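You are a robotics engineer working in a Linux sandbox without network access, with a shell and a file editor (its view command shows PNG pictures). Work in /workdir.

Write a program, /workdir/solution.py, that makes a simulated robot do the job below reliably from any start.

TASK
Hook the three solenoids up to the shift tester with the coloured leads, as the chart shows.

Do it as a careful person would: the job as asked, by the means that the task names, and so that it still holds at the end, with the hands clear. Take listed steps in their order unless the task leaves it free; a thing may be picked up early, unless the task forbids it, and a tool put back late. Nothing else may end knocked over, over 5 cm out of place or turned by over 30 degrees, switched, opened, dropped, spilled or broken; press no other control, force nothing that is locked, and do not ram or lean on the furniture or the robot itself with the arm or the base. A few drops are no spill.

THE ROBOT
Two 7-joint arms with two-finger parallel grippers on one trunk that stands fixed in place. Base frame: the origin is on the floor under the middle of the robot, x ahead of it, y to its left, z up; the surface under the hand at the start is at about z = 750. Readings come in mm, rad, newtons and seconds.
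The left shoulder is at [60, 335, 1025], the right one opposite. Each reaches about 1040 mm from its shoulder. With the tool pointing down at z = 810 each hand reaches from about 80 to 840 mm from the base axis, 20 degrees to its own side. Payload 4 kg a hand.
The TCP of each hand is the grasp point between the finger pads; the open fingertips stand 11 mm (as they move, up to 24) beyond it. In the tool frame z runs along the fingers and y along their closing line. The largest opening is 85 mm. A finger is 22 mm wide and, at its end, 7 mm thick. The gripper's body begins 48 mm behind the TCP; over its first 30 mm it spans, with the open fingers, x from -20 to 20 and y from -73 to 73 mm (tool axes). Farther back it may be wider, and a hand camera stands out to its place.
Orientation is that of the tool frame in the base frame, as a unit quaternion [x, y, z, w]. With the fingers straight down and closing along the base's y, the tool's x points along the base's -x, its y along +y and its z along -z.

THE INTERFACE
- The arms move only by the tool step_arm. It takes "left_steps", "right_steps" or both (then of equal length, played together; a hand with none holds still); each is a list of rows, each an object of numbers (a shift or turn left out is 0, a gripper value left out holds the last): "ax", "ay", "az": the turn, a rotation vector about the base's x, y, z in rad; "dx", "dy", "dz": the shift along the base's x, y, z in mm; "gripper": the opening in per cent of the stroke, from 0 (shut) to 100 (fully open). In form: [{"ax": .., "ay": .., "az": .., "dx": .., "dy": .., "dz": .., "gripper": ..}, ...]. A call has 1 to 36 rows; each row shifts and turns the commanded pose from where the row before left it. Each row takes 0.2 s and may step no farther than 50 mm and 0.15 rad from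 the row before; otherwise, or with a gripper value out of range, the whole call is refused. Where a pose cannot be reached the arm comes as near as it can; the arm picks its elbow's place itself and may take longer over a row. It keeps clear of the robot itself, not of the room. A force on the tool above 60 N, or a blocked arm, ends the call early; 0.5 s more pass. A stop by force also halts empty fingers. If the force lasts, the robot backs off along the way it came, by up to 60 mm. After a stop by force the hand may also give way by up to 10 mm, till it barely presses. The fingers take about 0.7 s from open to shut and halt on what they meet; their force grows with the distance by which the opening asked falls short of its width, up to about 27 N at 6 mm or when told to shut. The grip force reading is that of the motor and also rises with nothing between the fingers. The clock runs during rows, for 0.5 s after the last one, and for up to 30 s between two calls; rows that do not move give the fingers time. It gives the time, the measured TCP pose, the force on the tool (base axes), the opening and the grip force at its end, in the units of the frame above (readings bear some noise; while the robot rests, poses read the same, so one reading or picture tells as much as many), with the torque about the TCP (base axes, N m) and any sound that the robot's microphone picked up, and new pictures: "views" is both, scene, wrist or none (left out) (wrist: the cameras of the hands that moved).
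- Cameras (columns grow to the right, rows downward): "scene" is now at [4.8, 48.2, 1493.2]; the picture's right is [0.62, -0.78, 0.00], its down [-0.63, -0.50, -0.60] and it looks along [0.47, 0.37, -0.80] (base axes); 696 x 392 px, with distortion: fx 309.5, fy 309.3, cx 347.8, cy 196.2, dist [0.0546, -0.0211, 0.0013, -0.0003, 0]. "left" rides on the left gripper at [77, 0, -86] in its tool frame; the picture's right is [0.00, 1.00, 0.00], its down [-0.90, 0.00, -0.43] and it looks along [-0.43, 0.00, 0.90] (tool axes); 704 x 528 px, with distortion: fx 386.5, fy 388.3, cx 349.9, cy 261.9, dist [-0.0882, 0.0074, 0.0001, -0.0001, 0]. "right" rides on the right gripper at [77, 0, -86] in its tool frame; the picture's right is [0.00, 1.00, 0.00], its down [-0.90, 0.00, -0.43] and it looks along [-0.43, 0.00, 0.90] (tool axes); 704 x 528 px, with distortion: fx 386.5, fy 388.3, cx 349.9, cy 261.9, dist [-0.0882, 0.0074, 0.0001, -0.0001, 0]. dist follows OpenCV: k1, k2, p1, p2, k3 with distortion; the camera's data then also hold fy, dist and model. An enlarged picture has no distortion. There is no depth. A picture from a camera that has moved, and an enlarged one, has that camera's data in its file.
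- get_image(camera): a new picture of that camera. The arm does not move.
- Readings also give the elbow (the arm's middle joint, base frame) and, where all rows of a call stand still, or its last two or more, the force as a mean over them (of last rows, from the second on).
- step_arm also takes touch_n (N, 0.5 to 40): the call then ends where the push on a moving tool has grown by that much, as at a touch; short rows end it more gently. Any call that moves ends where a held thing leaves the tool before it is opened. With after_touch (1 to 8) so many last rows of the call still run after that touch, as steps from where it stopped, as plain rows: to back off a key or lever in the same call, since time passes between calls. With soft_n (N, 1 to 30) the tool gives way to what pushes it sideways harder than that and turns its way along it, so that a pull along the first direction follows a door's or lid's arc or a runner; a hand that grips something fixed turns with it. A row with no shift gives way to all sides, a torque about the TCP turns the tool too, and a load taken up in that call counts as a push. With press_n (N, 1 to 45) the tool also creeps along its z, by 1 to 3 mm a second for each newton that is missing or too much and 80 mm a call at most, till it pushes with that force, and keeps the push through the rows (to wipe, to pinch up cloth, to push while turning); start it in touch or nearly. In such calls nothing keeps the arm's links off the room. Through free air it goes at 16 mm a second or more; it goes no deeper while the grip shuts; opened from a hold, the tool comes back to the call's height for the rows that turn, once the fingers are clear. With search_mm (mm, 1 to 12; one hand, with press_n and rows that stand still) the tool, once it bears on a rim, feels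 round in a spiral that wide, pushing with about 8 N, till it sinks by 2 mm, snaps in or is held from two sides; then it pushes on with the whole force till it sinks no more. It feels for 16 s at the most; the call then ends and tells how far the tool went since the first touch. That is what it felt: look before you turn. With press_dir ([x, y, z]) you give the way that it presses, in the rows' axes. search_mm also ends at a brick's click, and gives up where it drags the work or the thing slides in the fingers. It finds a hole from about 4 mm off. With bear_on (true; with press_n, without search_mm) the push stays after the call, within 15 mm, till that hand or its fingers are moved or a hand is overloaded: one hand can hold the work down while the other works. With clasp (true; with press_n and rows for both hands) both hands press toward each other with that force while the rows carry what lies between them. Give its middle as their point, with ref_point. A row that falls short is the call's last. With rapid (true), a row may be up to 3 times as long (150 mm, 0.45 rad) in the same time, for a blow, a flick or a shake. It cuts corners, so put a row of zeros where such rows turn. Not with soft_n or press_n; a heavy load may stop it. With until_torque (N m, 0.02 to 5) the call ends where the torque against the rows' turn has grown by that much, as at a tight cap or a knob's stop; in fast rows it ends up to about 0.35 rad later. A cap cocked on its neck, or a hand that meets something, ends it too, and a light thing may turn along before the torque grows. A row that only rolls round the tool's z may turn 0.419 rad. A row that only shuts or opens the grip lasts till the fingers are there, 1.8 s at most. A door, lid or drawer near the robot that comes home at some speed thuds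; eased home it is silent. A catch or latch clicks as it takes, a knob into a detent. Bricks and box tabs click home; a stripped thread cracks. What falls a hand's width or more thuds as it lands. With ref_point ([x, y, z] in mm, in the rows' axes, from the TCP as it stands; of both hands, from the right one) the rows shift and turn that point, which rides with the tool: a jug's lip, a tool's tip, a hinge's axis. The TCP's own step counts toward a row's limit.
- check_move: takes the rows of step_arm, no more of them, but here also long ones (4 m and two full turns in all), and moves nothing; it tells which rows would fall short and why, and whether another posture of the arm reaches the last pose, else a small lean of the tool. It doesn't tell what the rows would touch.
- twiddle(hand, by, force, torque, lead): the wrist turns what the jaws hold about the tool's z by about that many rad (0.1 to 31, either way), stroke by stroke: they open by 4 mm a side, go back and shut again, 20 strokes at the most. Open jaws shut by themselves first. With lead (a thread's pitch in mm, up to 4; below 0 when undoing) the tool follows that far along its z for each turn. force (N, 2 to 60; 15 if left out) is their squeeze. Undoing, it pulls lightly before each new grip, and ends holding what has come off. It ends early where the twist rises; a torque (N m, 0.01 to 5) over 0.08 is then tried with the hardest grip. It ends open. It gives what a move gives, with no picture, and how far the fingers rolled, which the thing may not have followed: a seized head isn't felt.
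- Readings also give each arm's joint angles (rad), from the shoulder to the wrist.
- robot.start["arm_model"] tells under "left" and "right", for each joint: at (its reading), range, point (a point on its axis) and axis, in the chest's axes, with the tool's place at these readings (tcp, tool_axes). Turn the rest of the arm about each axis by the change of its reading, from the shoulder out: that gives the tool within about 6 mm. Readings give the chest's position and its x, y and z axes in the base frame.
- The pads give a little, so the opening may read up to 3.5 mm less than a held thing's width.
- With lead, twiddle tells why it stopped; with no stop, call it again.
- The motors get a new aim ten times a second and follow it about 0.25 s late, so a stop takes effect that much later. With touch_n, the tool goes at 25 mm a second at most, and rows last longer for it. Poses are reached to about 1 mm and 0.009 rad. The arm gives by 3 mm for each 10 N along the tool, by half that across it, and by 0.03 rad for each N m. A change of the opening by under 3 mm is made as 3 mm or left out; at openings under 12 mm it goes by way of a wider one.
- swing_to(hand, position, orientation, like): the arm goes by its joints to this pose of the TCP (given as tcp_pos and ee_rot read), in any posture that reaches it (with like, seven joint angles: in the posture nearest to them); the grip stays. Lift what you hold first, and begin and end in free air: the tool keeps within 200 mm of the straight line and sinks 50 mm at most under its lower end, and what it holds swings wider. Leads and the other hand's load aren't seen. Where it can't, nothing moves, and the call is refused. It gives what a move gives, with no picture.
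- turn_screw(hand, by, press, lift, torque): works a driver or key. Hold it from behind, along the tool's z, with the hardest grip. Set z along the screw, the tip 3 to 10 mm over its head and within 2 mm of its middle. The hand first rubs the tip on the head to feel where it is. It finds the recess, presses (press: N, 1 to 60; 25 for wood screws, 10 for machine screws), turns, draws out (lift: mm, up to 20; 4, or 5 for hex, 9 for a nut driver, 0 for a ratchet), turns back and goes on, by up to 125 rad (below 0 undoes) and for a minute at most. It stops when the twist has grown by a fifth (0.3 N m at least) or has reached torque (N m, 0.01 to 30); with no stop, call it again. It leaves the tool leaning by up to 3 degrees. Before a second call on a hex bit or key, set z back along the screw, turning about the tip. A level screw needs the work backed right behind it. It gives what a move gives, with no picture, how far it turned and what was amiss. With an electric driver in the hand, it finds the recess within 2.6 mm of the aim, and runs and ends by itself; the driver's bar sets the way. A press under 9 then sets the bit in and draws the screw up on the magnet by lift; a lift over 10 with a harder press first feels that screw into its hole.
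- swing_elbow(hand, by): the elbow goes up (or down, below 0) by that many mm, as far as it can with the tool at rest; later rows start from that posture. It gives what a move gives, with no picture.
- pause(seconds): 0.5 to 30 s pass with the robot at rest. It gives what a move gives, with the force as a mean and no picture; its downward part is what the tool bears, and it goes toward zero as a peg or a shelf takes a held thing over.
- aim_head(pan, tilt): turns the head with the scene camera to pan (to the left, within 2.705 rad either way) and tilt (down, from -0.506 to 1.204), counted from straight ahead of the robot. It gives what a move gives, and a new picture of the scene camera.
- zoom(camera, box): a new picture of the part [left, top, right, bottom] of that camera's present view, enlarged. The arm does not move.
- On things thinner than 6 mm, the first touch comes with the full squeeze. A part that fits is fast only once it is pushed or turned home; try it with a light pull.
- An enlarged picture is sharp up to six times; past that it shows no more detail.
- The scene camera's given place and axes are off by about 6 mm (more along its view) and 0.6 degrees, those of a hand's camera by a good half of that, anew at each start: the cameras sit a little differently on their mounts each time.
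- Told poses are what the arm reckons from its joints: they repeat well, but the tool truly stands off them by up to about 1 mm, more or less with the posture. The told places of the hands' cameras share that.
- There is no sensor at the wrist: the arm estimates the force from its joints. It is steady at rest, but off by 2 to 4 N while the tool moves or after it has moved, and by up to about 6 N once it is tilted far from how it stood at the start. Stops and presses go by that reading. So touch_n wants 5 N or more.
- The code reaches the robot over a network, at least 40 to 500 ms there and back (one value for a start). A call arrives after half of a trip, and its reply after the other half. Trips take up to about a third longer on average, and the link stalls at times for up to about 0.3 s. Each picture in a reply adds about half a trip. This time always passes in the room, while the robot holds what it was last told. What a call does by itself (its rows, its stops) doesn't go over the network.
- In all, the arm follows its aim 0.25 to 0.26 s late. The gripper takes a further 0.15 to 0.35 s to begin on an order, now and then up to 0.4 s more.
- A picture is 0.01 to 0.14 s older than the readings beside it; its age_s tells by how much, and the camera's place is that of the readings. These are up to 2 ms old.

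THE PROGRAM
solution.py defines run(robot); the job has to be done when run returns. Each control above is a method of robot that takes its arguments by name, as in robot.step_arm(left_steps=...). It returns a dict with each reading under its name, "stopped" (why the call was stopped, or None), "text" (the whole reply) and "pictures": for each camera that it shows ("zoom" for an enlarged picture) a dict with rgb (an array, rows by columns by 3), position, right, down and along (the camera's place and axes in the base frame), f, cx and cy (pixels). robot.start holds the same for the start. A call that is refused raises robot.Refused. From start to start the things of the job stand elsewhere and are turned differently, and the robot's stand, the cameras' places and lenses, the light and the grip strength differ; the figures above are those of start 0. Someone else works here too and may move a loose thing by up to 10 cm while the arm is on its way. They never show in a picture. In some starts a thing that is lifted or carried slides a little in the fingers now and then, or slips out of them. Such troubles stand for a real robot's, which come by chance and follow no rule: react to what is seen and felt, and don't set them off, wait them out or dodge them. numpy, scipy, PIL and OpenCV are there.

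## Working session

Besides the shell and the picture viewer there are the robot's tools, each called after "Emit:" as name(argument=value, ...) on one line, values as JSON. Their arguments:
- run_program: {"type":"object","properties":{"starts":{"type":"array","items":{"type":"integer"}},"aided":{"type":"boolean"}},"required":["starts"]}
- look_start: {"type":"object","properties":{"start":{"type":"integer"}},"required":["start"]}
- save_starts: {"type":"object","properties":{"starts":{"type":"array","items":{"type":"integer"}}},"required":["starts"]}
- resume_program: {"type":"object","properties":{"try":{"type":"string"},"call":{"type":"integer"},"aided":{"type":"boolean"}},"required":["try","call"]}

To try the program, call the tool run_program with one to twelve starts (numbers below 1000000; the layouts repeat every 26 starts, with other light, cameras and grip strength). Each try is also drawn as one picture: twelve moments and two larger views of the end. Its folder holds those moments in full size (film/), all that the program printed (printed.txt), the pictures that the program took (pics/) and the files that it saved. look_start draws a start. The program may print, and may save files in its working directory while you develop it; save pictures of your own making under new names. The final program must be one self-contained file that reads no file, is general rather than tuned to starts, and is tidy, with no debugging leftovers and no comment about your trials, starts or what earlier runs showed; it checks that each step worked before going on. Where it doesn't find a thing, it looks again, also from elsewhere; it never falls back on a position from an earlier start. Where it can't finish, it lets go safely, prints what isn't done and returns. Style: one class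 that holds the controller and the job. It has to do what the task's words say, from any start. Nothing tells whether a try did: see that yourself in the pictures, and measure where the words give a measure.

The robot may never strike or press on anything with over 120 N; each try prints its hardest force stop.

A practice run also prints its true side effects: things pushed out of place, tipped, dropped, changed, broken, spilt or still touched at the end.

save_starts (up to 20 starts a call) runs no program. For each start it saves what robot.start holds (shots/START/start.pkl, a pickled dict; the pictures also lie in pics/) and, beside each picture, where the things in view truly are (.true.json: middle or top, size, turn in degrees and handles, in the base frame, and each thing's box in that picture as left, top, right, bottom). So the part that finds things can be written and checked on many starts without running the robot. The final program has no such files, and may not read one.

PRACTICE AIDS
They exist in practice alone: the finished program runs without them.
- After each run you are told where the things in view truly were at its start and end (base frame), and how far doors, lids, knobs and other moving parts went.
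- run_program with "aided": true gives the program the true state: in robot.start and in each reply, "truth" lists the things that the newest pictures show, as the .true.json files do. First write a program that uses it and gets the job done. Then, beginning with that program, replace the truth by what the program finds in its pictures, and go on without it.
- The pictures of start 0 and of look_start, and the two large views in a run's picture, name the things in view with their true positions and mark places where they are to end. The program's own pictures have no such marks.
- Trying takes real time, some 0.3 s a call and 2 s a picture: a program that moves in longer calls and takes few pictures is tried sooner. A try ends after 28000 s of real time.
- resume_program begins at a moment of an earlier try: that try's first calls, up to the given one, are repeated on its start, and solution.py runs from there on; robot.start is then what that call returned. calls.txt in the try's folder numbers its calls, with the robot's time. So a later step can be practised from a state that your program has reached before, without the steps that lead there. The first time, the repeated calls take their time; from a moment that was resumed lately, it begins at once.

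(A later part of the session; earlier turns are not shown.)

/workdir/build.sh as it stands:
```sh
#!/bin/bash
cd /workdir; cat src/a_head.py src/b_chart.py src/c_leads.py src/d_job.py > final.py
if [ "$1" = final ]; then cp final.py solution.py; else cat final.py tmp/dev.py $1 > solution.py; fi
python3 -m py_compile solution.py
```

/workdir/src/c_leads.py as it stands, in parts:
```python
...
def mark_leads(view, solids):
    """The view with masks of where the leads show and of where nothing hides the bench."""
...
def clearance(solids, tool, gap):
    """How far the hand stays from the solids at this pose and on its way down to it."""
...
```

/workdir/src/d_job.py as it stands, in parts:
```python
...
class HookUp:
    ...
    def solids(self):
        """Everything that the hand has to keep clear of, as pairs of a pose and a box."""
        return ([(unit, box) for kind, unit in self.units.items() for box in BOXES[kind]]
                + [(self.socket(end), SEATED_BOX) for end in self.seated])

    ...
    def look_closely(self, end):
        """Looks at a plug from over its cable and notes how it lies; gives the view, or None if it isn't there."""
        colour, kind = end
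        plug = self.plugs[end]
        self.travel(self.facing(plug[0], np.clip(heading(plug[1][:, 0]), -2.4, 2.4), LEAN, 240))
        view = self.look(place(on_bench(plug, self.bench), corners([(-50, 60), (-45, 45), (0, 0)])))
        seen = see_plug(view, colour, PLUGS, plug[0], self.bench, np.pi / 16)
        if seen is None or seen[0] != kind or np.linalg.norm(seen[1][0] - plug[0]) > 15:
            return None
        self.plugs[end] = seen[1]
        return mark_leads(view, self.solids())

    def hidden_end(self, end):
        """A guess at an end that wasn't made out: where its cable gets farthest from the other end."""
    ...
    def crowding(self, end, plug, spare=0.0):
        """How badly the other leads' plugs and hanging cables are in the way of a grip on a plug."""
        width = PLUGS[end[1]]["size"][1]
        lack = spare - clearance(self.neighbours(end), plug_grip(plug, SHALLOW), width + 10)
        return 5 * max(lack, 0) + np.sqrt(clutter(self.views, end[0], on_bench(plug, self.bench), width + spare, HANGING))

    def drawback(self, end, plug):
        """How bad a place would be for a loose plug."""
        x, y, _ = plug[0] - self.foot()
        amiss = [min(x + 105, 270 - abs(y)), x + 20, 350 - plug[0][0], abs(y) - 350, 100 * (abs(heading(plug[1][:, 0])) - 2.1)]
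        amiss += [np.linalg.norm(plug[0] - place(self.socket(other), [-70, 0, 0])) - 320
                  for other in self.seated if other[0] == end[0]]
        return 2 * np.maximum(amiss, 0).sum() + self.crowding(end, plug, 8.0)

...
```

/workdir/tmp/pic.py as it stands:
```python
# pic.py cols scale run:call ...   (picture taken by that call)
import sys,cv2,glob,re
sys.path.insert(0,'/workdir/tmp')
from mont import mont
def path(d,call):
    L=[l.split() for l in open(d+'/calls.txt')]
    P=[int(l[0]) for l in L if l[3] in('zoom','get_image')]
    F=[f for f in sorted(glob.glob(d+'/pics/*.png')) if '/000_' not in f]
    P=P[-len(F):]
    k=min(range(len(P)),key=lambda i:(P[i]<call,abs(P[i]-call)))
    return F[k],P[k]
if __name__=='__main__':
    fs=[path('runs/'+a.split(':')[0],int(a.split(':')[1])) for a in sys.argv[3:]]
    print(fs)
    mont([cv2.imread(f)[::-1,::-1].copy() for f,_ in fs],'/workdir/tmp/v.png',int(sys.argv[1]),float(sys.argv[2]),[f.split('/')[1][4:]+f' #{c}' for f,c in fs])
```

```bash
cd /workdir && python3 - <<'E'
p='src/d_job.py'; s=open(p).read()
s=s.replace('''        self.plugs[end] = seen[1]
        return mark_leads(view, self.solids())
''','''        self.plugs[end] = seen[1]
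        self.views.append(mark_leads(view, self.solids()))
        return self.views[-1]
''')
s=s.replace('''        lack = spare - clearance(''','''        lack = spare - 3 - clearance(''')
s=s.replace("self.crowding(end, plug, 8.0)","self.crowding(end, plug, 10.0)")
open(p,'w').write(s)
E
./build.sh; python3 tmp/t6.py 014_start8 234 1;python3 tmp/t6.py 014_start17 249 1;  python3 tmp/t6.py 014_start0 85;  python3 tmp/t6.py 014_start0 404; python3 tmp/t6.py 014_start5 171; python3 tmp/t6.py 014_start20 133; python3 tmp/pic.py 4 0.42 014_start0:97 014_start5:184 014_start20:141 014_start20:143 
```

```text
survey 1.7
('blue', 'round') [648.26 541.84 756.94] yaw 0.80 roll 0.00 cramped False crowd 3 2 12 0.5
    down [648.25 541.84 784.44] -0.0
    drag [ 10.92 -38.48]
    1.9
('red', 'round') [620.83 551.77 756.94] yaw 1.16 roll 0.00 cramped False crowd 6 6 10 0.3
    down [620.83 551.76 784.44] 1.16
    drag [-39.75  -4.5 ]
    1.7
survey 1.2
('yellow', 'flat') [534.57 194.   756.7 ] yaw -1.44 roll 0.00 cramped False crowd 9 9 18 0.2
    down [534.58 193.99 784.2 ] -1.44
    drag [39.67  5.15]
    1.5
('red', 'flat') [512.69 170.12 756.7 ] yaw -1.68 roll 0.00 cramped False crowd 9 8 31 0.3
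    down [512.67 170.12 784.2 ] -1.68
    drag [-39.75   4.42]
    2.4
survey 2.5
('blue', 'flat') [534.36 170.83 757.8 ] yaw -1.44 roll 0.00 cramped False crowd 10 0 0 0.3
('yellow', 'flat') [572.44 181.52 757.8 ] yaw -1.16 roll 0.00 cramped False crowd 0 0 0 0.4
('blue', 'round') [555.08 580.02 757.8 ] yaw 1.10 roll 0.00 cramped False crowd 23 15 24 0.4
('yellow', 'round') [579.34 575.36 757.8 ] yaw 0.94 roll 0.00 cramped False crowd 15 23 28 0.4
('red', 'flat') [491.73 311.13 757.8 ] yaw -1.60 roll 0.00 cramped False crowd 11 0 0 0.3
survey 0.8
('yellow', 'round') [551.95 451.91 757.8 ] yaw 0.84 roll 0.00 cramped False crowd 4 5 17 0.4
survey 2.4
('blue', 'flat') [410.35 -47.95 760.23] yaw -0.98 roll -0.59 cramped False crowd 0 0 0 0.4
('blue', 'round') [531.95 305.07 757.41] yaw 1.16 roll 0.20 cramped False crowd 1 6 10 0.5
('yellow', 'flat') [474.28 228.59 756.71] yaw -1.08 roll 0.00 cramped False crowd 1 3 0 0.3
('red', 'flat') [464.61 142.1  756.71] yaw -2.06 roll 0.00 cramped False crowd 6 2 27 0.4
survey 2.2
('red', 'flat') [577.17 186.34 757.79] yaw -1.14 roll 0.00 cramped False crowd 12 1 18 0.4
('blue', 'flat') [566.64 281.9  757.79] yaw -1.06 roll 0.00 cramped False crowd 5 5 18 0.3
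('yellow', 'flat') [577.35  13.07 757.79] yaw -1.46 roll 0.00 cramped False crowd 0 0 0 0.4
('yellow', 'round') [502.91 428.9  757.79] yaw 1.84 roll 0.00 cramped False crowd 0 0 None 0.1
[('runs/014_start0/pics/120_zoom.png', 98), ('runs/014_start5/pics/218_zoom.png', 184), ('runs/014_start20/pics/170_zoom.png', 142), ('runs/014_start20/pics/172_zoom.png', 144)]
```

View /workdir/tmp/v.png

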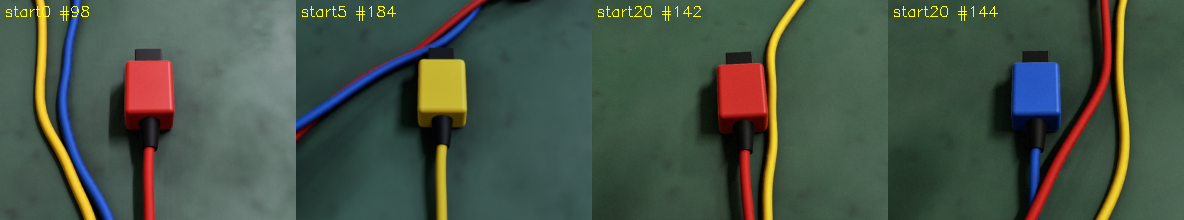

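```bash
cd /workdir && ls && wc -l src/*.py && cat build.sh && cat src/a_head.py src/b_chart.py
```

```text
__pycache__
build.sh
final.py
pics
runs
shots
solution.py
src
start0
tmp
  320 src/a_head.py
   55 src/b_chart.py
  229 src/c_leads.py
  499 src/d_job.py
 1103 total
#!/bin/bash
cd /workdir; cat src/a_head.py src/b_chart.py src/c_leads.py src/d_job.py > final.py
if [ "$1" = final ]; then cp final.py solution.py; else cat final.py tmp/dev.py $1 > solution.py; fi
python3 -m py_compile solution.py
"""Hooks three solenoids up to the shift tester with the coloured leads, as the chart shows.

The left arm does the work, led by its hand camera. Lengths are in mm, angles in rad.
A pose is a pair (position, rotation matrix) in the base frame. The x axis of a plug runs
along its nose, that of a unit (the tester, the valve body) into its sockets.
"""
import functools
import itertools
from collections import Counter

import cv2
import numpy as np
from scipy import ndimage
from scipy.optimize import least_squares
from scipy.spatial import cKDTree
from scipy.spatial.transform import Rotation

UP = np.array([0.0, 0.0, 1.0])
FINGERS_DOWN = np.diag([-1.0, 1.0, -1.0])
STROKE = 85.0
BENCH_Z = 750.0
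LEAN = 0.26                  # the fingers lean toward a plug's nose by this much
SOCKET_GAP = 45.0
SOCKET_HEIGHT = 48.0
CHART_LEAN = 0.55
CLEAR_HEIGHT = 140.0         # this high over the bench the hand passes over everything
STANDOFF = 44.0              # from a plug's tip to its socket while the camera takes aim
FINGER = 24.0                # how far the nearly shut fingers reach beyond the TCP
DEEP, SHALLOW = 19.5, 25.0   # the TCP's height over a plug's middle; a shallow grip stays above lying cables
WIDEST_YAW = 2.6
MOST_STEPS = 16
# Where the hand surveys the bench from (x, y and z from the foot of the units, and its lean).
STATIONS = [(-220, 0, 340, 0.2), (-300, 170, 330, 0.1), (-170, -170, 310, 0.1),
            (-130, 250, 290, 0.1), (-330, -190, 330, 0.0), (-210, -110, 170, 0.6), (-400, 60, 330, 0.0)]
WORK_POSTURE = [-1.06, 0.79, -1.66, 1.67, -2.2, -1.36, -0.66]   # leaves the wrist room to turn both ways

# A plug's body (length, width, height), the radius of its edges and the length of its nose.
PLUGS = {"round": {"size": (28.0, 15.0, 15.0), "edge": 3.5, "nose": 10.0},
         "flat": {"size": (26.0, 20.0, 15.0), "edge": 2.0, "nose": 9.0}}

RELIEF_RADIUS, RELIEF_LENGTH = 4.3, 16.0
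CABLE = 4.5
LYING, HANGING = (2.5,), (20, 26, 32, 38, 44)   # the heights at which to look for cables
GRAZE = 0.2                  # how closely an outline follows a plug

# The boxes that the units fill, as ranges of x, y and z from the middle socket.
BOXES = {"round": [((0, 84), (-84, 84), (-48, 52)), ((20, 64), (-104, 104), (-48, -40))],
         "flat": [((0, 48), (-58, 58), (-13, 13)), ((47, 108), (-73, 73), (-48, 42)), ((38, 118), (-96, 96), (-48, -36))]}
SEATED_BOX = ((-45, 0), (-11, 11), (-8, 8))

# Each lead's colour, as the channel that is strong in it and the one that is weak.
COLOURS = {"red": (0, 1), "yellow": (0, 2), "blue": (2, 0)}


# ---------------------------------------------------------------- geometry

def turn(axis, angle):
    """The rotation matrix about "x", "y" or "z"; several angles give several matrices."""
    return Rotation.from_rotvec(np.multiply.outer(angle, np.eye(3)["xyz".index(axis)])).as_matrix()


def tool_axes(yaw, lean=LEAN):
    """The tool with its camera behind the fingers, which lean toward the heading yaw."""
    return turn("z", yaw) @ turn("y", -lean) @ FINGERS_DOWN


def heading(vector):
    return float(np.arctan2(vector[1], vector[0]))


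def unit_vector(vector):
    return vector / max(np.linalg.norm(vector), 1e-9)


def place(pose, points):
    """Points given in the frame of a pose, in the base frame."""
    return np.asarray(points, float) @ pose[1].T + pose[0]


def local(pose, points):
    """Points given in the base frame, in the frame of a pose."""
    return (np.asarray(points, float) - pose[0]) @ pose[1]


def chain(pose, inner):
    """A pose given in the frame of another, in the base frame."""
    return place(pose, inner[0]), pose[1] @ inner[1]


def inverse(pose):
    return -pose[0] @ pose[1], pose[1].T


def shifted(pose, shift):
    return pose[0] + shift, pose[1]


def corners(box):
    return np.array(list(itertools.product(*box)), float)


def yaw_of(axes):
    """The heading that the tool faces."""
    return heading([axes[1, 1], -axes[0, 1]])


def poses_between(start, end, stride):
    """Evenly spaced poses of the tool from one to another; its heading never passes through the back."""
    yaws = [yaw_of(start[1]), yaw_of(end[1])]
    upright = turn("z", -yaws[0]) @ start[1]
    tilt = Rotation.from_matrix(turn("z", -yaws[1]) @ end[1] @ upright.T).as_rotvec()
    shift = end[0] - start[0]
    count = int(max(np.linalg.norm(shift) / stride, np.hypot(yaws[1] - yaws[0], np.linalg.norm(tilt)) / 0.11)) + 1
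    return [(start[0] + t * shift, turn("z", np.interp(t, (0, 1), yaws)) @ Rotation.from_rotvec(t * tilt).as_matrix() @ upright)
            for t in np.linspace(0, 1, count + 1)]


def rows_between(start, end, stride):
    poses = poses_between(start, end, stride)
    return [row(b[0] - a[0], Rotation.from_matrix(b[1] @ a[1].T).as_rotvec()) for a, b in zip(poses, poses[1:])]


def row(shift, twist=(0, 0, 0)):
    return dict(zip(("dx", "dy", "dz", "ax", "ay", "az"), map(float, np.r_[shift, twist])))


# ---------------------------------------------------------------- cameras

def make_view(picture):
    left, _, right = np.linalg.svd(np.column_stack([picture[k] for k in ("right", "down", "along")]))
    told = (np.array(picture["position"], float), left @ right)
    return {"rgb": picture["rgb"], "told": told, "pose": told,
            "f": np.array([picture["f"], picture.get("fy", picture["f"])]),
            "c": np.array([picture["cx"], picture["cy"]]),
            "dist": np.array(picture.get("dist", np.zeros(5)), float)}


def mounted(view, error):
    """The view with the error of the camera's mount (a shift and a turn) taken out."""
    position, axes = view["told"]
    return dict(view, pose=(position + axes @ error[:3], axes @ Rotation.from_rotvec(error[3:]).as_matrix()))


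def project(view, points):
    """The pixels at which points show."""
    seen = local(view["pose"], points)
    flat = np.clip(seen[..., :2] / np.maximum(seen[..., 2:], 1.0), -1.6, 1.6)
    x, y = flat[..., 0], flat[..., 1]
    k1, k2, p1, p2, k3 = view["dist"]
    r2 = x * x + y * y
    gain = 1 + r2 * (k1 + r2 * (k2 + r2 * k3))
    bent = np.stack([x * gain + 2 * p1 * x * y + p2 * (r2 + 2 * x * x),
                     y * gain + 2 * p2 * x * y + p1 * (r2 + 2 * y * y)], axis=-1)
    return bent * view["f"] + view["c"]


def box_round(view, points):
    """The part of a view to enlarge, so that it shows the points."""
    pixels = project(view, points)
    whole = np.array(view["rgb"].shape[1::-1])
    size = whole * np.clip((np.ptp(pixels, axis=0) / whole).max(), 1 / 6, 1)
    corner = np.clip((pixels.min(axis=0) + pixels.max(axis=0) - size) / 2, 0, whole - size)
    return np.r_[corner, corner + size].astype(int).tolist()


def sample(image, pixels):
    """The image's values at a two-dimensional array of pixels; zero outside the image."""
    return cv2.remap(image, pixels.astype(np.float32), None, cv2.INTER_LINEAR)


def plane_grid(middle, across, down, size, step):
    """Points that cover a rectangle, rows by columns."""
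    u, v = (np.arange(-round(s / 2 / step), round(s / 2 / step) + 1) * step for s in size)
    return middle + u[None, :, None] * np.asarray(across) + v[:, None, None] * np.asarray(down)


def face_grid(unit, middle, size, step):
    """A grid on a unit's front, as one who faces it sees it."""
    return plane_grid(place(unit, middle), -unit[1][:, 1], -UP, size, step)


def grey(rgb):
    return rgb.astype(np.float32).mean(axis=2)


def disc(diameter):
    size = int(diameter) // 2 * 2 + 1
    return cv2.getStructuringElement(cv2.MORPH_ELLIPSE, (size, size))


def opened(mask, diameter):
    return cv2.morphologyEx(mask.astype(np.uint8), cv2.MORPH_OPEN, disc(diameter)) > 0


def blobs(mask, smallest=1, largest=np.inf):
    """The row and column indices of each connected patch within the given areas."""
    labels, _ = ndimage.label(mask, np.ones((3, 3)))
    patches = ndimage.value_indices(labels, ignore_value=0).values()
    return [patch for patch in patches if smallest <= len(patch[0]) <= largest]


def colour_mask(rgb, colour):
    red, green, blue = np.moveaxis(cv2.GaussianBlur(rgb.astype(np.float32), (0, 0), 0.6), 2, 0)
    if colour == "red":
        return (red > 1.45 * green + 8) & (red > 1.45 * blue + 8) & (green - blue < 0.3 * (red - blue))
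    if colour == "yellow":
        return (green > 1.4 * blue + 10) & (red > 0.92 * green) & (green > 0.6 * red)
    return (blue > 1.18 * green + 8) & (blue > 1.5 * red + 8)


# ---------------------------------------------------------------- the tester and the valve body

def rows_of_three(points):
    """The poses of all rows of three among the points that are spaced like sockets, best first."""
    rows = []
    for a, b, c in itertools.permutations(points, 3):
        if a[1] > c[1] and np.linalg.norm(a - c) < 2.5 * SOCKET_GAP:
            misfit = abs(np.linalg.norm(a - c) / 2 - SOCKET_GAP) + np.linalg.norm((a + c) / 2 - b)
            if misfit < 9 and abs(heading(a - c) - np.pi / 2) < 0.8:
                rows.append((misfit, (b, turn("z", heading(a - c) - np.pi / 2))))
    return [pose for _, pose in sorted(rows, key=lambda entry: entry[0])]


def spot_units(view, bench):
    """Rough poses of the units that an overview shows, by the kind of plug that they take."""
    step = 1.0
    grid = plane_grid(np.array([700.0, view["pose"][0][1], bench + SOCKET_HEIGHT]),
                      [0, -1, 0], [-1, 0, 0], (900, 600), step)
    plan = sample(view["rgb"], project(view, grid))
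    shade = cv2.GaussianBlur(grey(plan), (0, 0), 1.0)
    ground = cv2.morphologyEx(shade, cv2.MORPH_CLOSE, np.ones((1, 29)))
    dark = opened((shade < 0.55 * ground) & (ground > 50), 9)
    found = {}
    for pose in rows_of_three([grid[b].mean(axis=0) for b in blobs(dark, 120, 800)]):
        lid = plane_grid(place(pose, [40, 0, 52]), pose[1][:, 1], pose[1][:, 0], (130, 40), 5)
        if colour_mask(sample(view["rgb"], project(view, lid)), "red").mean() > 0.5:
            found.setdefault("round", pose)
    brass = opened(colour_mask(plan, "yellow"), 11)
    for pose in rows_of_three([grid[b].mean(axis=0) for b in blobs(brass, 250, 2000)]):
        found.setdefault("flat", (place(pose, [-42, 0, 0]), pose[1]))
    return found


def sockets_of(unit):
    """The middles of a unit's sockets, from left to right."""
    return place(unit, [[0, SOCKET_GAP, 0], [0, 0, 0], [0, -SOCKET_GAP, 0]])


def socket_pattern(kind, step):
    """What a socket looks like from the front: a dark disc, or a light rim round a dark slot."""
    size = (18.4, 23) if kind == "round" else (18, 12)
    x, y, _ = np.moveaxis(np.abs(plane_grid(np.zeros(3), [1, 0, 0], [0, 1, 0], size, step)), 2, 0)
    if kind == "round":
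        pattern = np.clip((np.hypot(x, y) - 8.5) / step + 0.5, 0, 1)
    else:
        beyond = np.maximum(x - 6.95, y - 3.95)
        pattern = np.exp(-(beyond / 0.4) ** 2) + 0.2 * (beyond > 0)
    return pattern.astype(np.float32)


def match_socket(view, unit, kind, size):
    """How well each place on a unit's front looks like a socket, with the grid of those places."""
    step = 0.2
    pattern = socket_pattern(kind, step)
    grid = face_grid(unit, [0, 0, 0], size, step)
    scores = cv2.matchTemplate(grey(sample(view["rgb"], project(view, grid))), pattern, cv2.TM_CCOEFF_NORMED)
    rows, columns = np.array(pattern.shape) // 2
    return scores, grid[rows:-rows, columns:-columns]


def peak(scores, grid):
    """The highest score, and its place in the grid to a fraction of a cell."""
    cell = np.array(np.unravel_index(scores[1:-1, 1:-1].argmax(), np.subtract(scores.shape, 2))) + 1
    point = grid[tuple(cell)]
    for way in np.eye(2, dtype=int):
        before, top, after = (scores[tuple(cell + k * way)] for k in (-1, 0, 1))
        share = np.clip((before - after) / min(2 * (before + after - 2 * top), -1e-9), -0.5, 0.5)
        point = point + share * (grid[tuple(way)] - grid[0, 0])
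    return scores[tuple(cell)], point


def see_sockets(view, unit, kind):
    """The pixels of a unit's three sockets in a view, or None."""
    ray = unit_vector(unit[0] - view["pose"][0])
    slack, gap = 20, round(SOCKET_GAP / 0.2)
    matches = []
    for depth in range(-24, 25, 8):
        scores, grid = match_socket(view, (unit[0] + depth * ray, unit[1]), kind, (170, 100))
        near = cv2.dilate(scores, np.ones((slack + 1, slack + 1)))
        together = (near[:, :-2 * gap] + scores[:, gap:-gap] + near[:, 2 * gap:])[slack:-slack, slack:-slack]
        top, left = np.unravel_index(together.argmax(), together.shape)
        windows = [np.s_[top:top + 2 * slack, left + k * gap:left + k * gap + 2 * slack] for k in range(3)]
        matches.append(list(zip(*(peak(scores[window], grid[window]) for window in windows))))
    scores, points = max(matches, key=lambda match: sum(match[0]))
    return project(view, np.array(points)) if min(scores) > 0.6 else None


def adjust(sightings, units):
    """The error of the camera's mount and the units' poses that best explain all sightings.

    Also gives the worst misfit, in mm at the sockets.
    """
    kinds = list(units)

    def poses(values):
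        return {kind: (v[:3], turn("z", v[3])) for kind, v in zip(kinds, values[6:].reshape(-1, 4))}

    def misfits(values):
        trial = poses(values)
        return np.concatenate([
            (project(mounted(view, values[:6]), sockets_of(trial[kind])) - pixels).ravel()
            * np.linalg.norm(view["told"][0] - units[kind][0]) / view["f"][0]
            for kind, view, pixels in sightings])

    first = np.concatenate([np.zeros(6)] + [np.r_[units[k][0], heading(units[k][1][:, 0])] for k in kinds])
    spread = np.r_[[3.0] * 3, [0.005] * 3, np.tile([30, 30, 1.0, 0.2], len(kinds))]
    best = least_squares(lambda v: np.r_[misfits(v) / 0.25, (v - first) / spread], first,
                         x_scale=spread, loss="soft_l1", f_scale=2.0).x
    return best[:6], poses(best), np.abs(misfits(best)).max()



# ---------------------------------------------------------------- the chart

def lettering(rgb):
    """The dark lettering that stands free within a patch, scaled for comparison; None if there is none."""
    shade = grey(rgb)
    height, width = shade.shape
    ink = shade < (np.percentile(shade, 85) + np.percentile(shade, 3)) / 2
    glyphs = [(v, u) for v, u in blobs(ink)
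              if np.ptp(v) > 0.25 * height and 0 < v.min() and v.max() < height - 1 and 0 < u.min() and u.max() < width - 1]
    if not glyphs:
        return None
    v, u = np.concatenate(glyphs, axis=1)
    cut = cv2.resize(shade[v.min():v.max() + 1, u.min():u.max() + 1], (48, 16), interpolation=cv2.INTER_AREA)
    cut = cv2.GaussianBlur(cut, (0, 0), 1.0)
    return unit_vector((cut - cut.mean()).ravel())


def read_labels(view, unit, kind):
    """The lettering over each of a unit's sockets."""
    depth, height, size = (0, 19, (44, 18)) if kind == "round" else (48, 26, (18, 21))
    grids = [face_grid(unit, [depth, y, height], size, 0.25) for y in (SOCKET_GAP, 0, -SOCKET_GAP)]
    return [lettering(sample(view["rgb"], project(view, grid))) for grid in grids]


def read_chart(view, middle, labels):
    """The socket that the chart gives to each end of each lead, or None if that isn't clear.

    Each row of the chart is a bar in the lead's colour, from a tester's socket to a solenoid.
    """
    step = 0.5
    grid = plane_grid(middle, [0, -1, 0], turn("y", CHART_LEAN) @ -UP, (620, 320), step)
    chart = sample(view["rgb"], project(view, grid))
    names = {kind: [] for kind in PLUGS}
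    for colour in COLOURS:
        bars = [(v, u) for v, u in blobs(opened(colour_mask(chart, colour), 3 / step))
                if np.ptp(u) > 120 / step and len(u) < 0.1 * np.ptp(u) ** 2]
        if len(bars) != 1:
            return None
        v, u = bars[0]
        slope, length = np.polyfit(u, v, 1), np.ptp(u)
        for kind, centre, width in (("round", u.min() - 0.26 * length, 0.5), ("flat", u.max() + 0.2 * length, 0.3)):
            size = (int(width * length), int(0.28 * length))
            names[kind].append(lettering(cv2.getRectSubPix(chart, size, (centre, np.polyval(slope, centre)))))
    wiring = {}
    for kind in PLUGS:
        if any(name is None for name in names[kind] + labels[kind]):
            return None
        likeness = np.array(names[kind]) @ np.array(labels[kind]).T
        best = likeness.argmax(axis=1)
        if len(set(best)) < 3 or likeness.max(axis=1).min() < 0.6:
            return None
        wiring.update({(colour, kind): int(index) for colour, index in zip(COLOURS, best)})
    return wiring
```

```bash
cd /workdir && cat src/c_leads.py
```

```text
# ---------------------------------------------------------------- the plugs

def thick_parts(mask, step):
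    """The parts of a mask that are too thick for a cable."""
    filled = cv2.morphologyEx(mask.astype(np.uint8), cv2.MORPH_CLOSE, disc(1.5 / step))
    return cv2.distanceTransform(filled, cv2.DIST_L2, 5) * step > 4.0


def grazing_planes(camera, grid, mask, margin):
    """The unit normals of planes through the camera that graze a patch of a grid from all sides."""
    middle = grid[len(grid) // 2, len(grid) // 2]
    step = np.linalg.norm(grid[0, 1] - grid[0, 0])
    angles = np.arange(48) * np.pi / 24
    ways = (np.outer(np.cos(angles), grid[0, 1] - grid[0, 0]) + np.outer(np.sin(angles), grid[1, 0] - grid[0, 0])) / step
    reach = ((grid[mask & ~ndimage.binary_erosion(mask)] - middle) @ ways.T).max(axis=0) + margin * step
    normals = ways - np.outer(reach, middle - camera) / np.sum((middle - camera) ** 2)
    return normals / np.linalg.norm(normals, axis=1, keepdims=True)


def outlines(view, colour, near):
    """The planes that graze the plug's body near a point, and those that graze the notch in its outline.

    Seen from behind, that notch is the black strain relief.
    """
    camera, axes = view["pose"]
    step = np.linalg.norm(near - camera) / 1300
    across = unit_vector(np.cross(axes[:, 1], near - camera))
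    grid = plane_grid(near, across, unit_vector(np.cross(near - camera, across)), (70, 70), step)
    rgb = sample(view["rgb"], project(view, grid))
    mask = colour_mask(rgb, colour)
    cores = blobs(thick_parts(mask, step))
    if not cores:
        return None, None
    away = np.ones(mask.shape, np.uint8)
    away[min(cores, key=lambda core: np.linalg.norm(grid[core].mean(axis=0) - near))] = 0
    strong, weak = (cv2.GaussianBlur(rgb[..., k].astype(np.float32), (0, 0), 0.7) for k in COLOURS[colour])
    hue = strong - weak
    crisp = hue > np.maximum(0.5 * cv2.dilate(hue, disc(7)), 0.3 * np.median(hue[away == 0]))
    body = opened(mask & crisp, 0.6 / step) & (cv2.distanceTransform(away, cv2.DIST_L2, 5) * step < 15)
    parts = [part for part in blobs(body) if not away[part].all()]
    if not parts:
        return None, None
    body = np.zeros_like(body)
    body[tuple(np.concatenate(parts, axis=1))] = True
    hull = cv2.fillConvexPoly(np.zeros_like(away), cv2.convexHull(np.argwhere(body)[:, ::-1].astype(np.int32)), 1)
    notch = opened((hull > 0) & ~body, 1.5 / step)
    gaps = blobs(notch, 8 / step ** 2)
    if gaps:
        notch[:] = False
        notch[min(gaps, key=lambda gap: gap[0].mean())] = True
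    return grazing_planes(camera, grid, body, 0.7), grazing_planes(camera, grid, notch, -0.2) if gaps else None


def fit_plug(camera, body, relief, kind, near, choices, spread):
    """The pose in which a plug best grazes the given planes, and its misfit.

    Its axes are one of the choices. The spread tells how far it may lie from the near point
    along x, y and z, and how much too thick it may show.
    """
    half, edge = np.array(PLUGS[kind]["size"]) / 2, PLUGS[kind]["edge"]
    ring = relief @ choices
    reach = np.hstack([np.abs(body @ choices) @ (half - edge) + edge,
                       RELIEF_RADIUS * np.linalg.norm(ring[..., 1:], axis=2) - half[0] * ring[..., 0]])
    normals = np.vstack([body, relief])
    first = (reach + normals @ (near - camera)) / GRAZE
    slopes = np.column_stack([normals, np.ones(len(normals))]) * spread / GRAZE
    weights = np.ones_like(first)
    for _ in range(12):
        weighted = weights[:, None] * slopes.T
        values = -np.linalg.solve(weighted @ slopes + np.eye(4), weighted @ first[..., None])[..., 0]
        gaps = first + values @ slopes.T
        weights = 1 / np.hypot(1, gaps)
    best = np.argmin(2 * np.hypot(1, gaps).sum(axis=1) + np.sum(values ** 2, axis=1))
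    return (near + (values[best] * spread)[:3], choices[best]), GRAZE * float(np.abs(gaps[best]).mean())


def cable_share(view, colour, plug):
    """How much of the strip behind a plug shows its cable."""
    strip = plane_grid(place(plug, [-34, 0, 0]) - 3 * UP, plug[1][:, 0], np.cross(UP, plug[1][:, 0]), (18, 16), 0.5)
    return colour_mask(sample(view["rgb"], project(view, strip)), colour).mean()


def see_plug(view, colour, kinds, near, bench, roll_step=np.pi / 2):
    """The kind, pose and misfit of the plug that lies on the bench near a point, or None."""
    body, _ = outlines(view, colour, near)
    if body is None:
        return None
    camera, fits = view["pose"][0], []
    for kind, roll in itertools.product(kinds, np.arange(-np.pi / 2, 1.5, roll_step)):
        if kind == "flat" or abs(roll) < 0.8:
            middle = np.r_[near[:2], bench + extent(turn("x", roll), kind, UP) / 2]
            choices = turn("z", np.arange(0, np.pi, 0.02)) @ turn("x", roll)
            plug, misfit = fit_plug(camera, body, body[:0], kind, middle, choices, [30, 30, 0.01, 0.1])
            fits.append((kind, plug, misfit + min(abs(roll), 0.6) * 100 / view["f"][0]))
    kind, plug, misfit = min(fits, key=lambda fit: fit[2])
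    plug = max(plug, (plug[0], turn("z", np.pi) @ plug[1]), key=lambda pose: cable_share(view, colour, pose))
    return (kind, plug, misfit) if misfit < 1.0 and cable_share(view, colour, plug) > 0.04 else None


def see_held(view, colour, kind, guess):
    """The pose of the plug between the fingers, or None. Its sides are left out: they mirror in the pads."""
    body, relief = outlines(view, colour, guess[0])
    if relief is None:
        return None
    along, across, up = guess[1].T
    body, relief = body[np.abs(body @ across) < 0.3], relief[relief @ (along + up) > 0.4]
    choices = guess[1] @ turn("y", np.arange(-0.3, 0.3, 0.005))
    plug, misfit = fit_plug(view["pose"][0], body, relief, kind, guess[0], choices, [8, 8, 8, 0.001])
    return plug if misfit < 0.12 else None


def is_home(view, colour, kind, socket):
    """Whether a plug of that colour shows with its body up against the socket."""
    home = (place(socket, [-PLUGS[kind]["size"][0] / 2, 0, 0]), socket[1])
    body, _ = outlines(view, colour, home[0])
    if body is None:
        return False
    choices = home[1] @ turn("z", np.arange(-0.1, 0.1, 0.01))
    plug, misfit = fit_plug(view["pose"][0], body, body[:0], kind, home[0], choices, [10, 2, 0.1, 0.05])
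    return misfit < 0.8 and np.abs(local(home, plug[0])).max() < 2.5


def extent(axes, kind, way):
    """How far the body of a plug with these axes extends along a direction."""
    edges = 2 * PLUGS[kind]["edge"]
    return np.abs(way @ axes) @ np.subtract(PLUGS[kind]["size"], edges) + edges


def roll_of(plug):
    return np.arctan2(plug[1][2, 1], plug[1][2, 2])


def on_bench(plug, bench):
    """The level pose on the bench under a plug."""
    return np.r_[plug[0][:2], bench], turn("z", heading(plug[1][:, 0]))


def plug_solids(plug, kind):
    """The boxes that a loose plug fills: its body with the nose, and its strain relief."""
    level = on_bench(plug, plug[0][2])
    x, y, z = (extent(plug[1], kind, way) / 2 for way in level[1].T)
    relief = (-RELIEF_RADIUS, RELIEF_RADIUS)
    return [(level, ((-x, x + PLUGS[kind]["nose"] / 2), (-y, y), (-z, z))),
            (level, ((-x - RELIEF_LENGTH, -x), relief, relief))]


def plug_grip(plug, height):
    """The tool's pose with the fingers on both sides of a plug; they follow its roll part of the way."""
    axes = turn("z", heading(plug[1][:, 0])) @ turn("x", np.clip(roll_of(plug), -0.4, 0.4))
    return chain((plug[0], axes), ([-7.0, 0, height], tool_axes(0)))


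# ---------------------------------------------------------------- room for the hand

def mark_leads(view, solids):
    """The view with masks of where the leads show and of where nothing hides the bench."""
    height, width = view["rgb"].shape[:2]
    x, y = (np.arange(width) - view["c"][0]) / view["f"][0], (np.arange(height)[:, None] - view["c"][1]) / view["f"][1]
    clear = ((y < 0.11) | ((np.abs(x) < 0.27) & (y < 0.5))).astype(np.uint8)
    for pose, box in solids:
        pixels = project(view, place(pose, corners(np.add(box, [-3, 3]))))
        cv2.fillConvexPoly(clear, cv2.convexHull(np.round(pixels).astype(np.int32)), 0)
    leads = {colour: colour_mask(view["rgb"], colour).astype(np.uint8) & clear for colour in COLOURS}
    return {**view, "clear": clear, "leads": leads, "any lead": cv2.dilate(sum(leads.values()), disc(3)).clip(0, 1)}


def plug_spots(view, colour, area):
    """The points of a grid over the bench at which a lead is about as thick as a plug."""
    mask = sample(view["leads"][colour], project(view, area))
    return [area[core].mean(axis=0) for core in blobs(thick_parts(mask, 1.0), 25, 900)]


def filled(views, colour, points):
    """Which points show as that lead in most of the views that see them, and as some lead in all of them."""
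    seen = shown = hidden = 0
    for view in views:
        pixels = project(view, points).reshape(-1, points.shape[-2], 2)
        clear = sample(view["clear"], pixels)
        seen = seen + clear
        shown = shown + (sample(view["leads"][colour], pixels) & clear)
        hidden = hidden + (sample(view["any lead"], pixels) & clear)
    return ((hidden == seen) & (shown >= np.maximum(seen / 2, min(len(views), 2)))).reshape(points.shape[:-1])


def clutter(views, own, spot, width, heights):
    """How many probes meet other leads where the fingers go down round a thing at a spot."""
    probes = np.array([(x, y, z) for z in heights for x in np.arange(-15 - 0.25 * z, 11, 2.5)
                       for y in np.arange(-width / 2 - 14, width / 2 + 14.1, 2.0)])
    return sum(int(filled(views, colour, place(spot, probes)).sum()) for colour in COLOURS if colour != own)


@functools.cache
def hand_hull(gap):
    """Points on the outside of the hand, in the tool frame."""
    levels = np.arange(FINGER, -130, -6)
    breadth = np.interp(-levels, (-24, -16, 6, 26, 50, 70), (gap / 2 + 8, gap / 2 + 16, gap / 2 + 18, gap / 2 + 32, 62, 68))
    depth = np.interp(-levels, (14, 26, 78, 90), (11, 20, 20, 40))
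    rim = [(a, b) for a, b in itertools.product(np.linspace(-1, 1, 5), np.linspace(-1, 1, 9)) if 1 in (abs(a), abs(b))]
    gripper = [(a * x, b * y, z) for z, y, x in zip(levels, breadth, depth) for a, b in rim]
    camera = itertools.product((55, 77, 100), (-28, 0, 28), (-112, -90, -66))
    return np.array(gripper + list(camera))


def clearance(solids, tool, gap):
    """How far the hand stays from the solids at this pose and on its way down to it."""
    points = place(tool, hand_hull(gap))
    least = np.inf
    for pose, box in solids:
        inner, box = local(pose, points), np.array(box)
        beyond = np.maximum(inner - box[:, 1], (box[:, 0] - inner) * [1, 1, 0] - [0, 0, 1e3])
        least = min(least, (np.linalg.norm(np.maximum(beyond, 0), axis=1) + np.minimum(beyond.max(axis=1), 0)).min())
    return least


def cable_spots(lying, area, near):
    """Poses on the bench along the middle of a cable, the nearest to a point first."""
    points = area[lying]
    tree, spots = cKDTree(points), []
    for point in points[np.argsort(np.linalg.norm(points - near, axis=1))[::12]]:
        if np.linalg.norm(point - near) < 40 or any(np.linalg.norm(point - spot[0]) < 10 for spot in spots):
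            continue
        piece = points[tree.query_ball_point(point, 14)]
        if len(piece) > 40:
            spreads, ways = np.linalg.eigh(np.cov(piece[:, :2].T))
            if spreads[0] < 8 and spreads[1] > 45:
                spots.append((piece.mean(axis=0) - CABLE / 2 * UP, turn("z", heading(ways[:, 1]))))
    return spots
```

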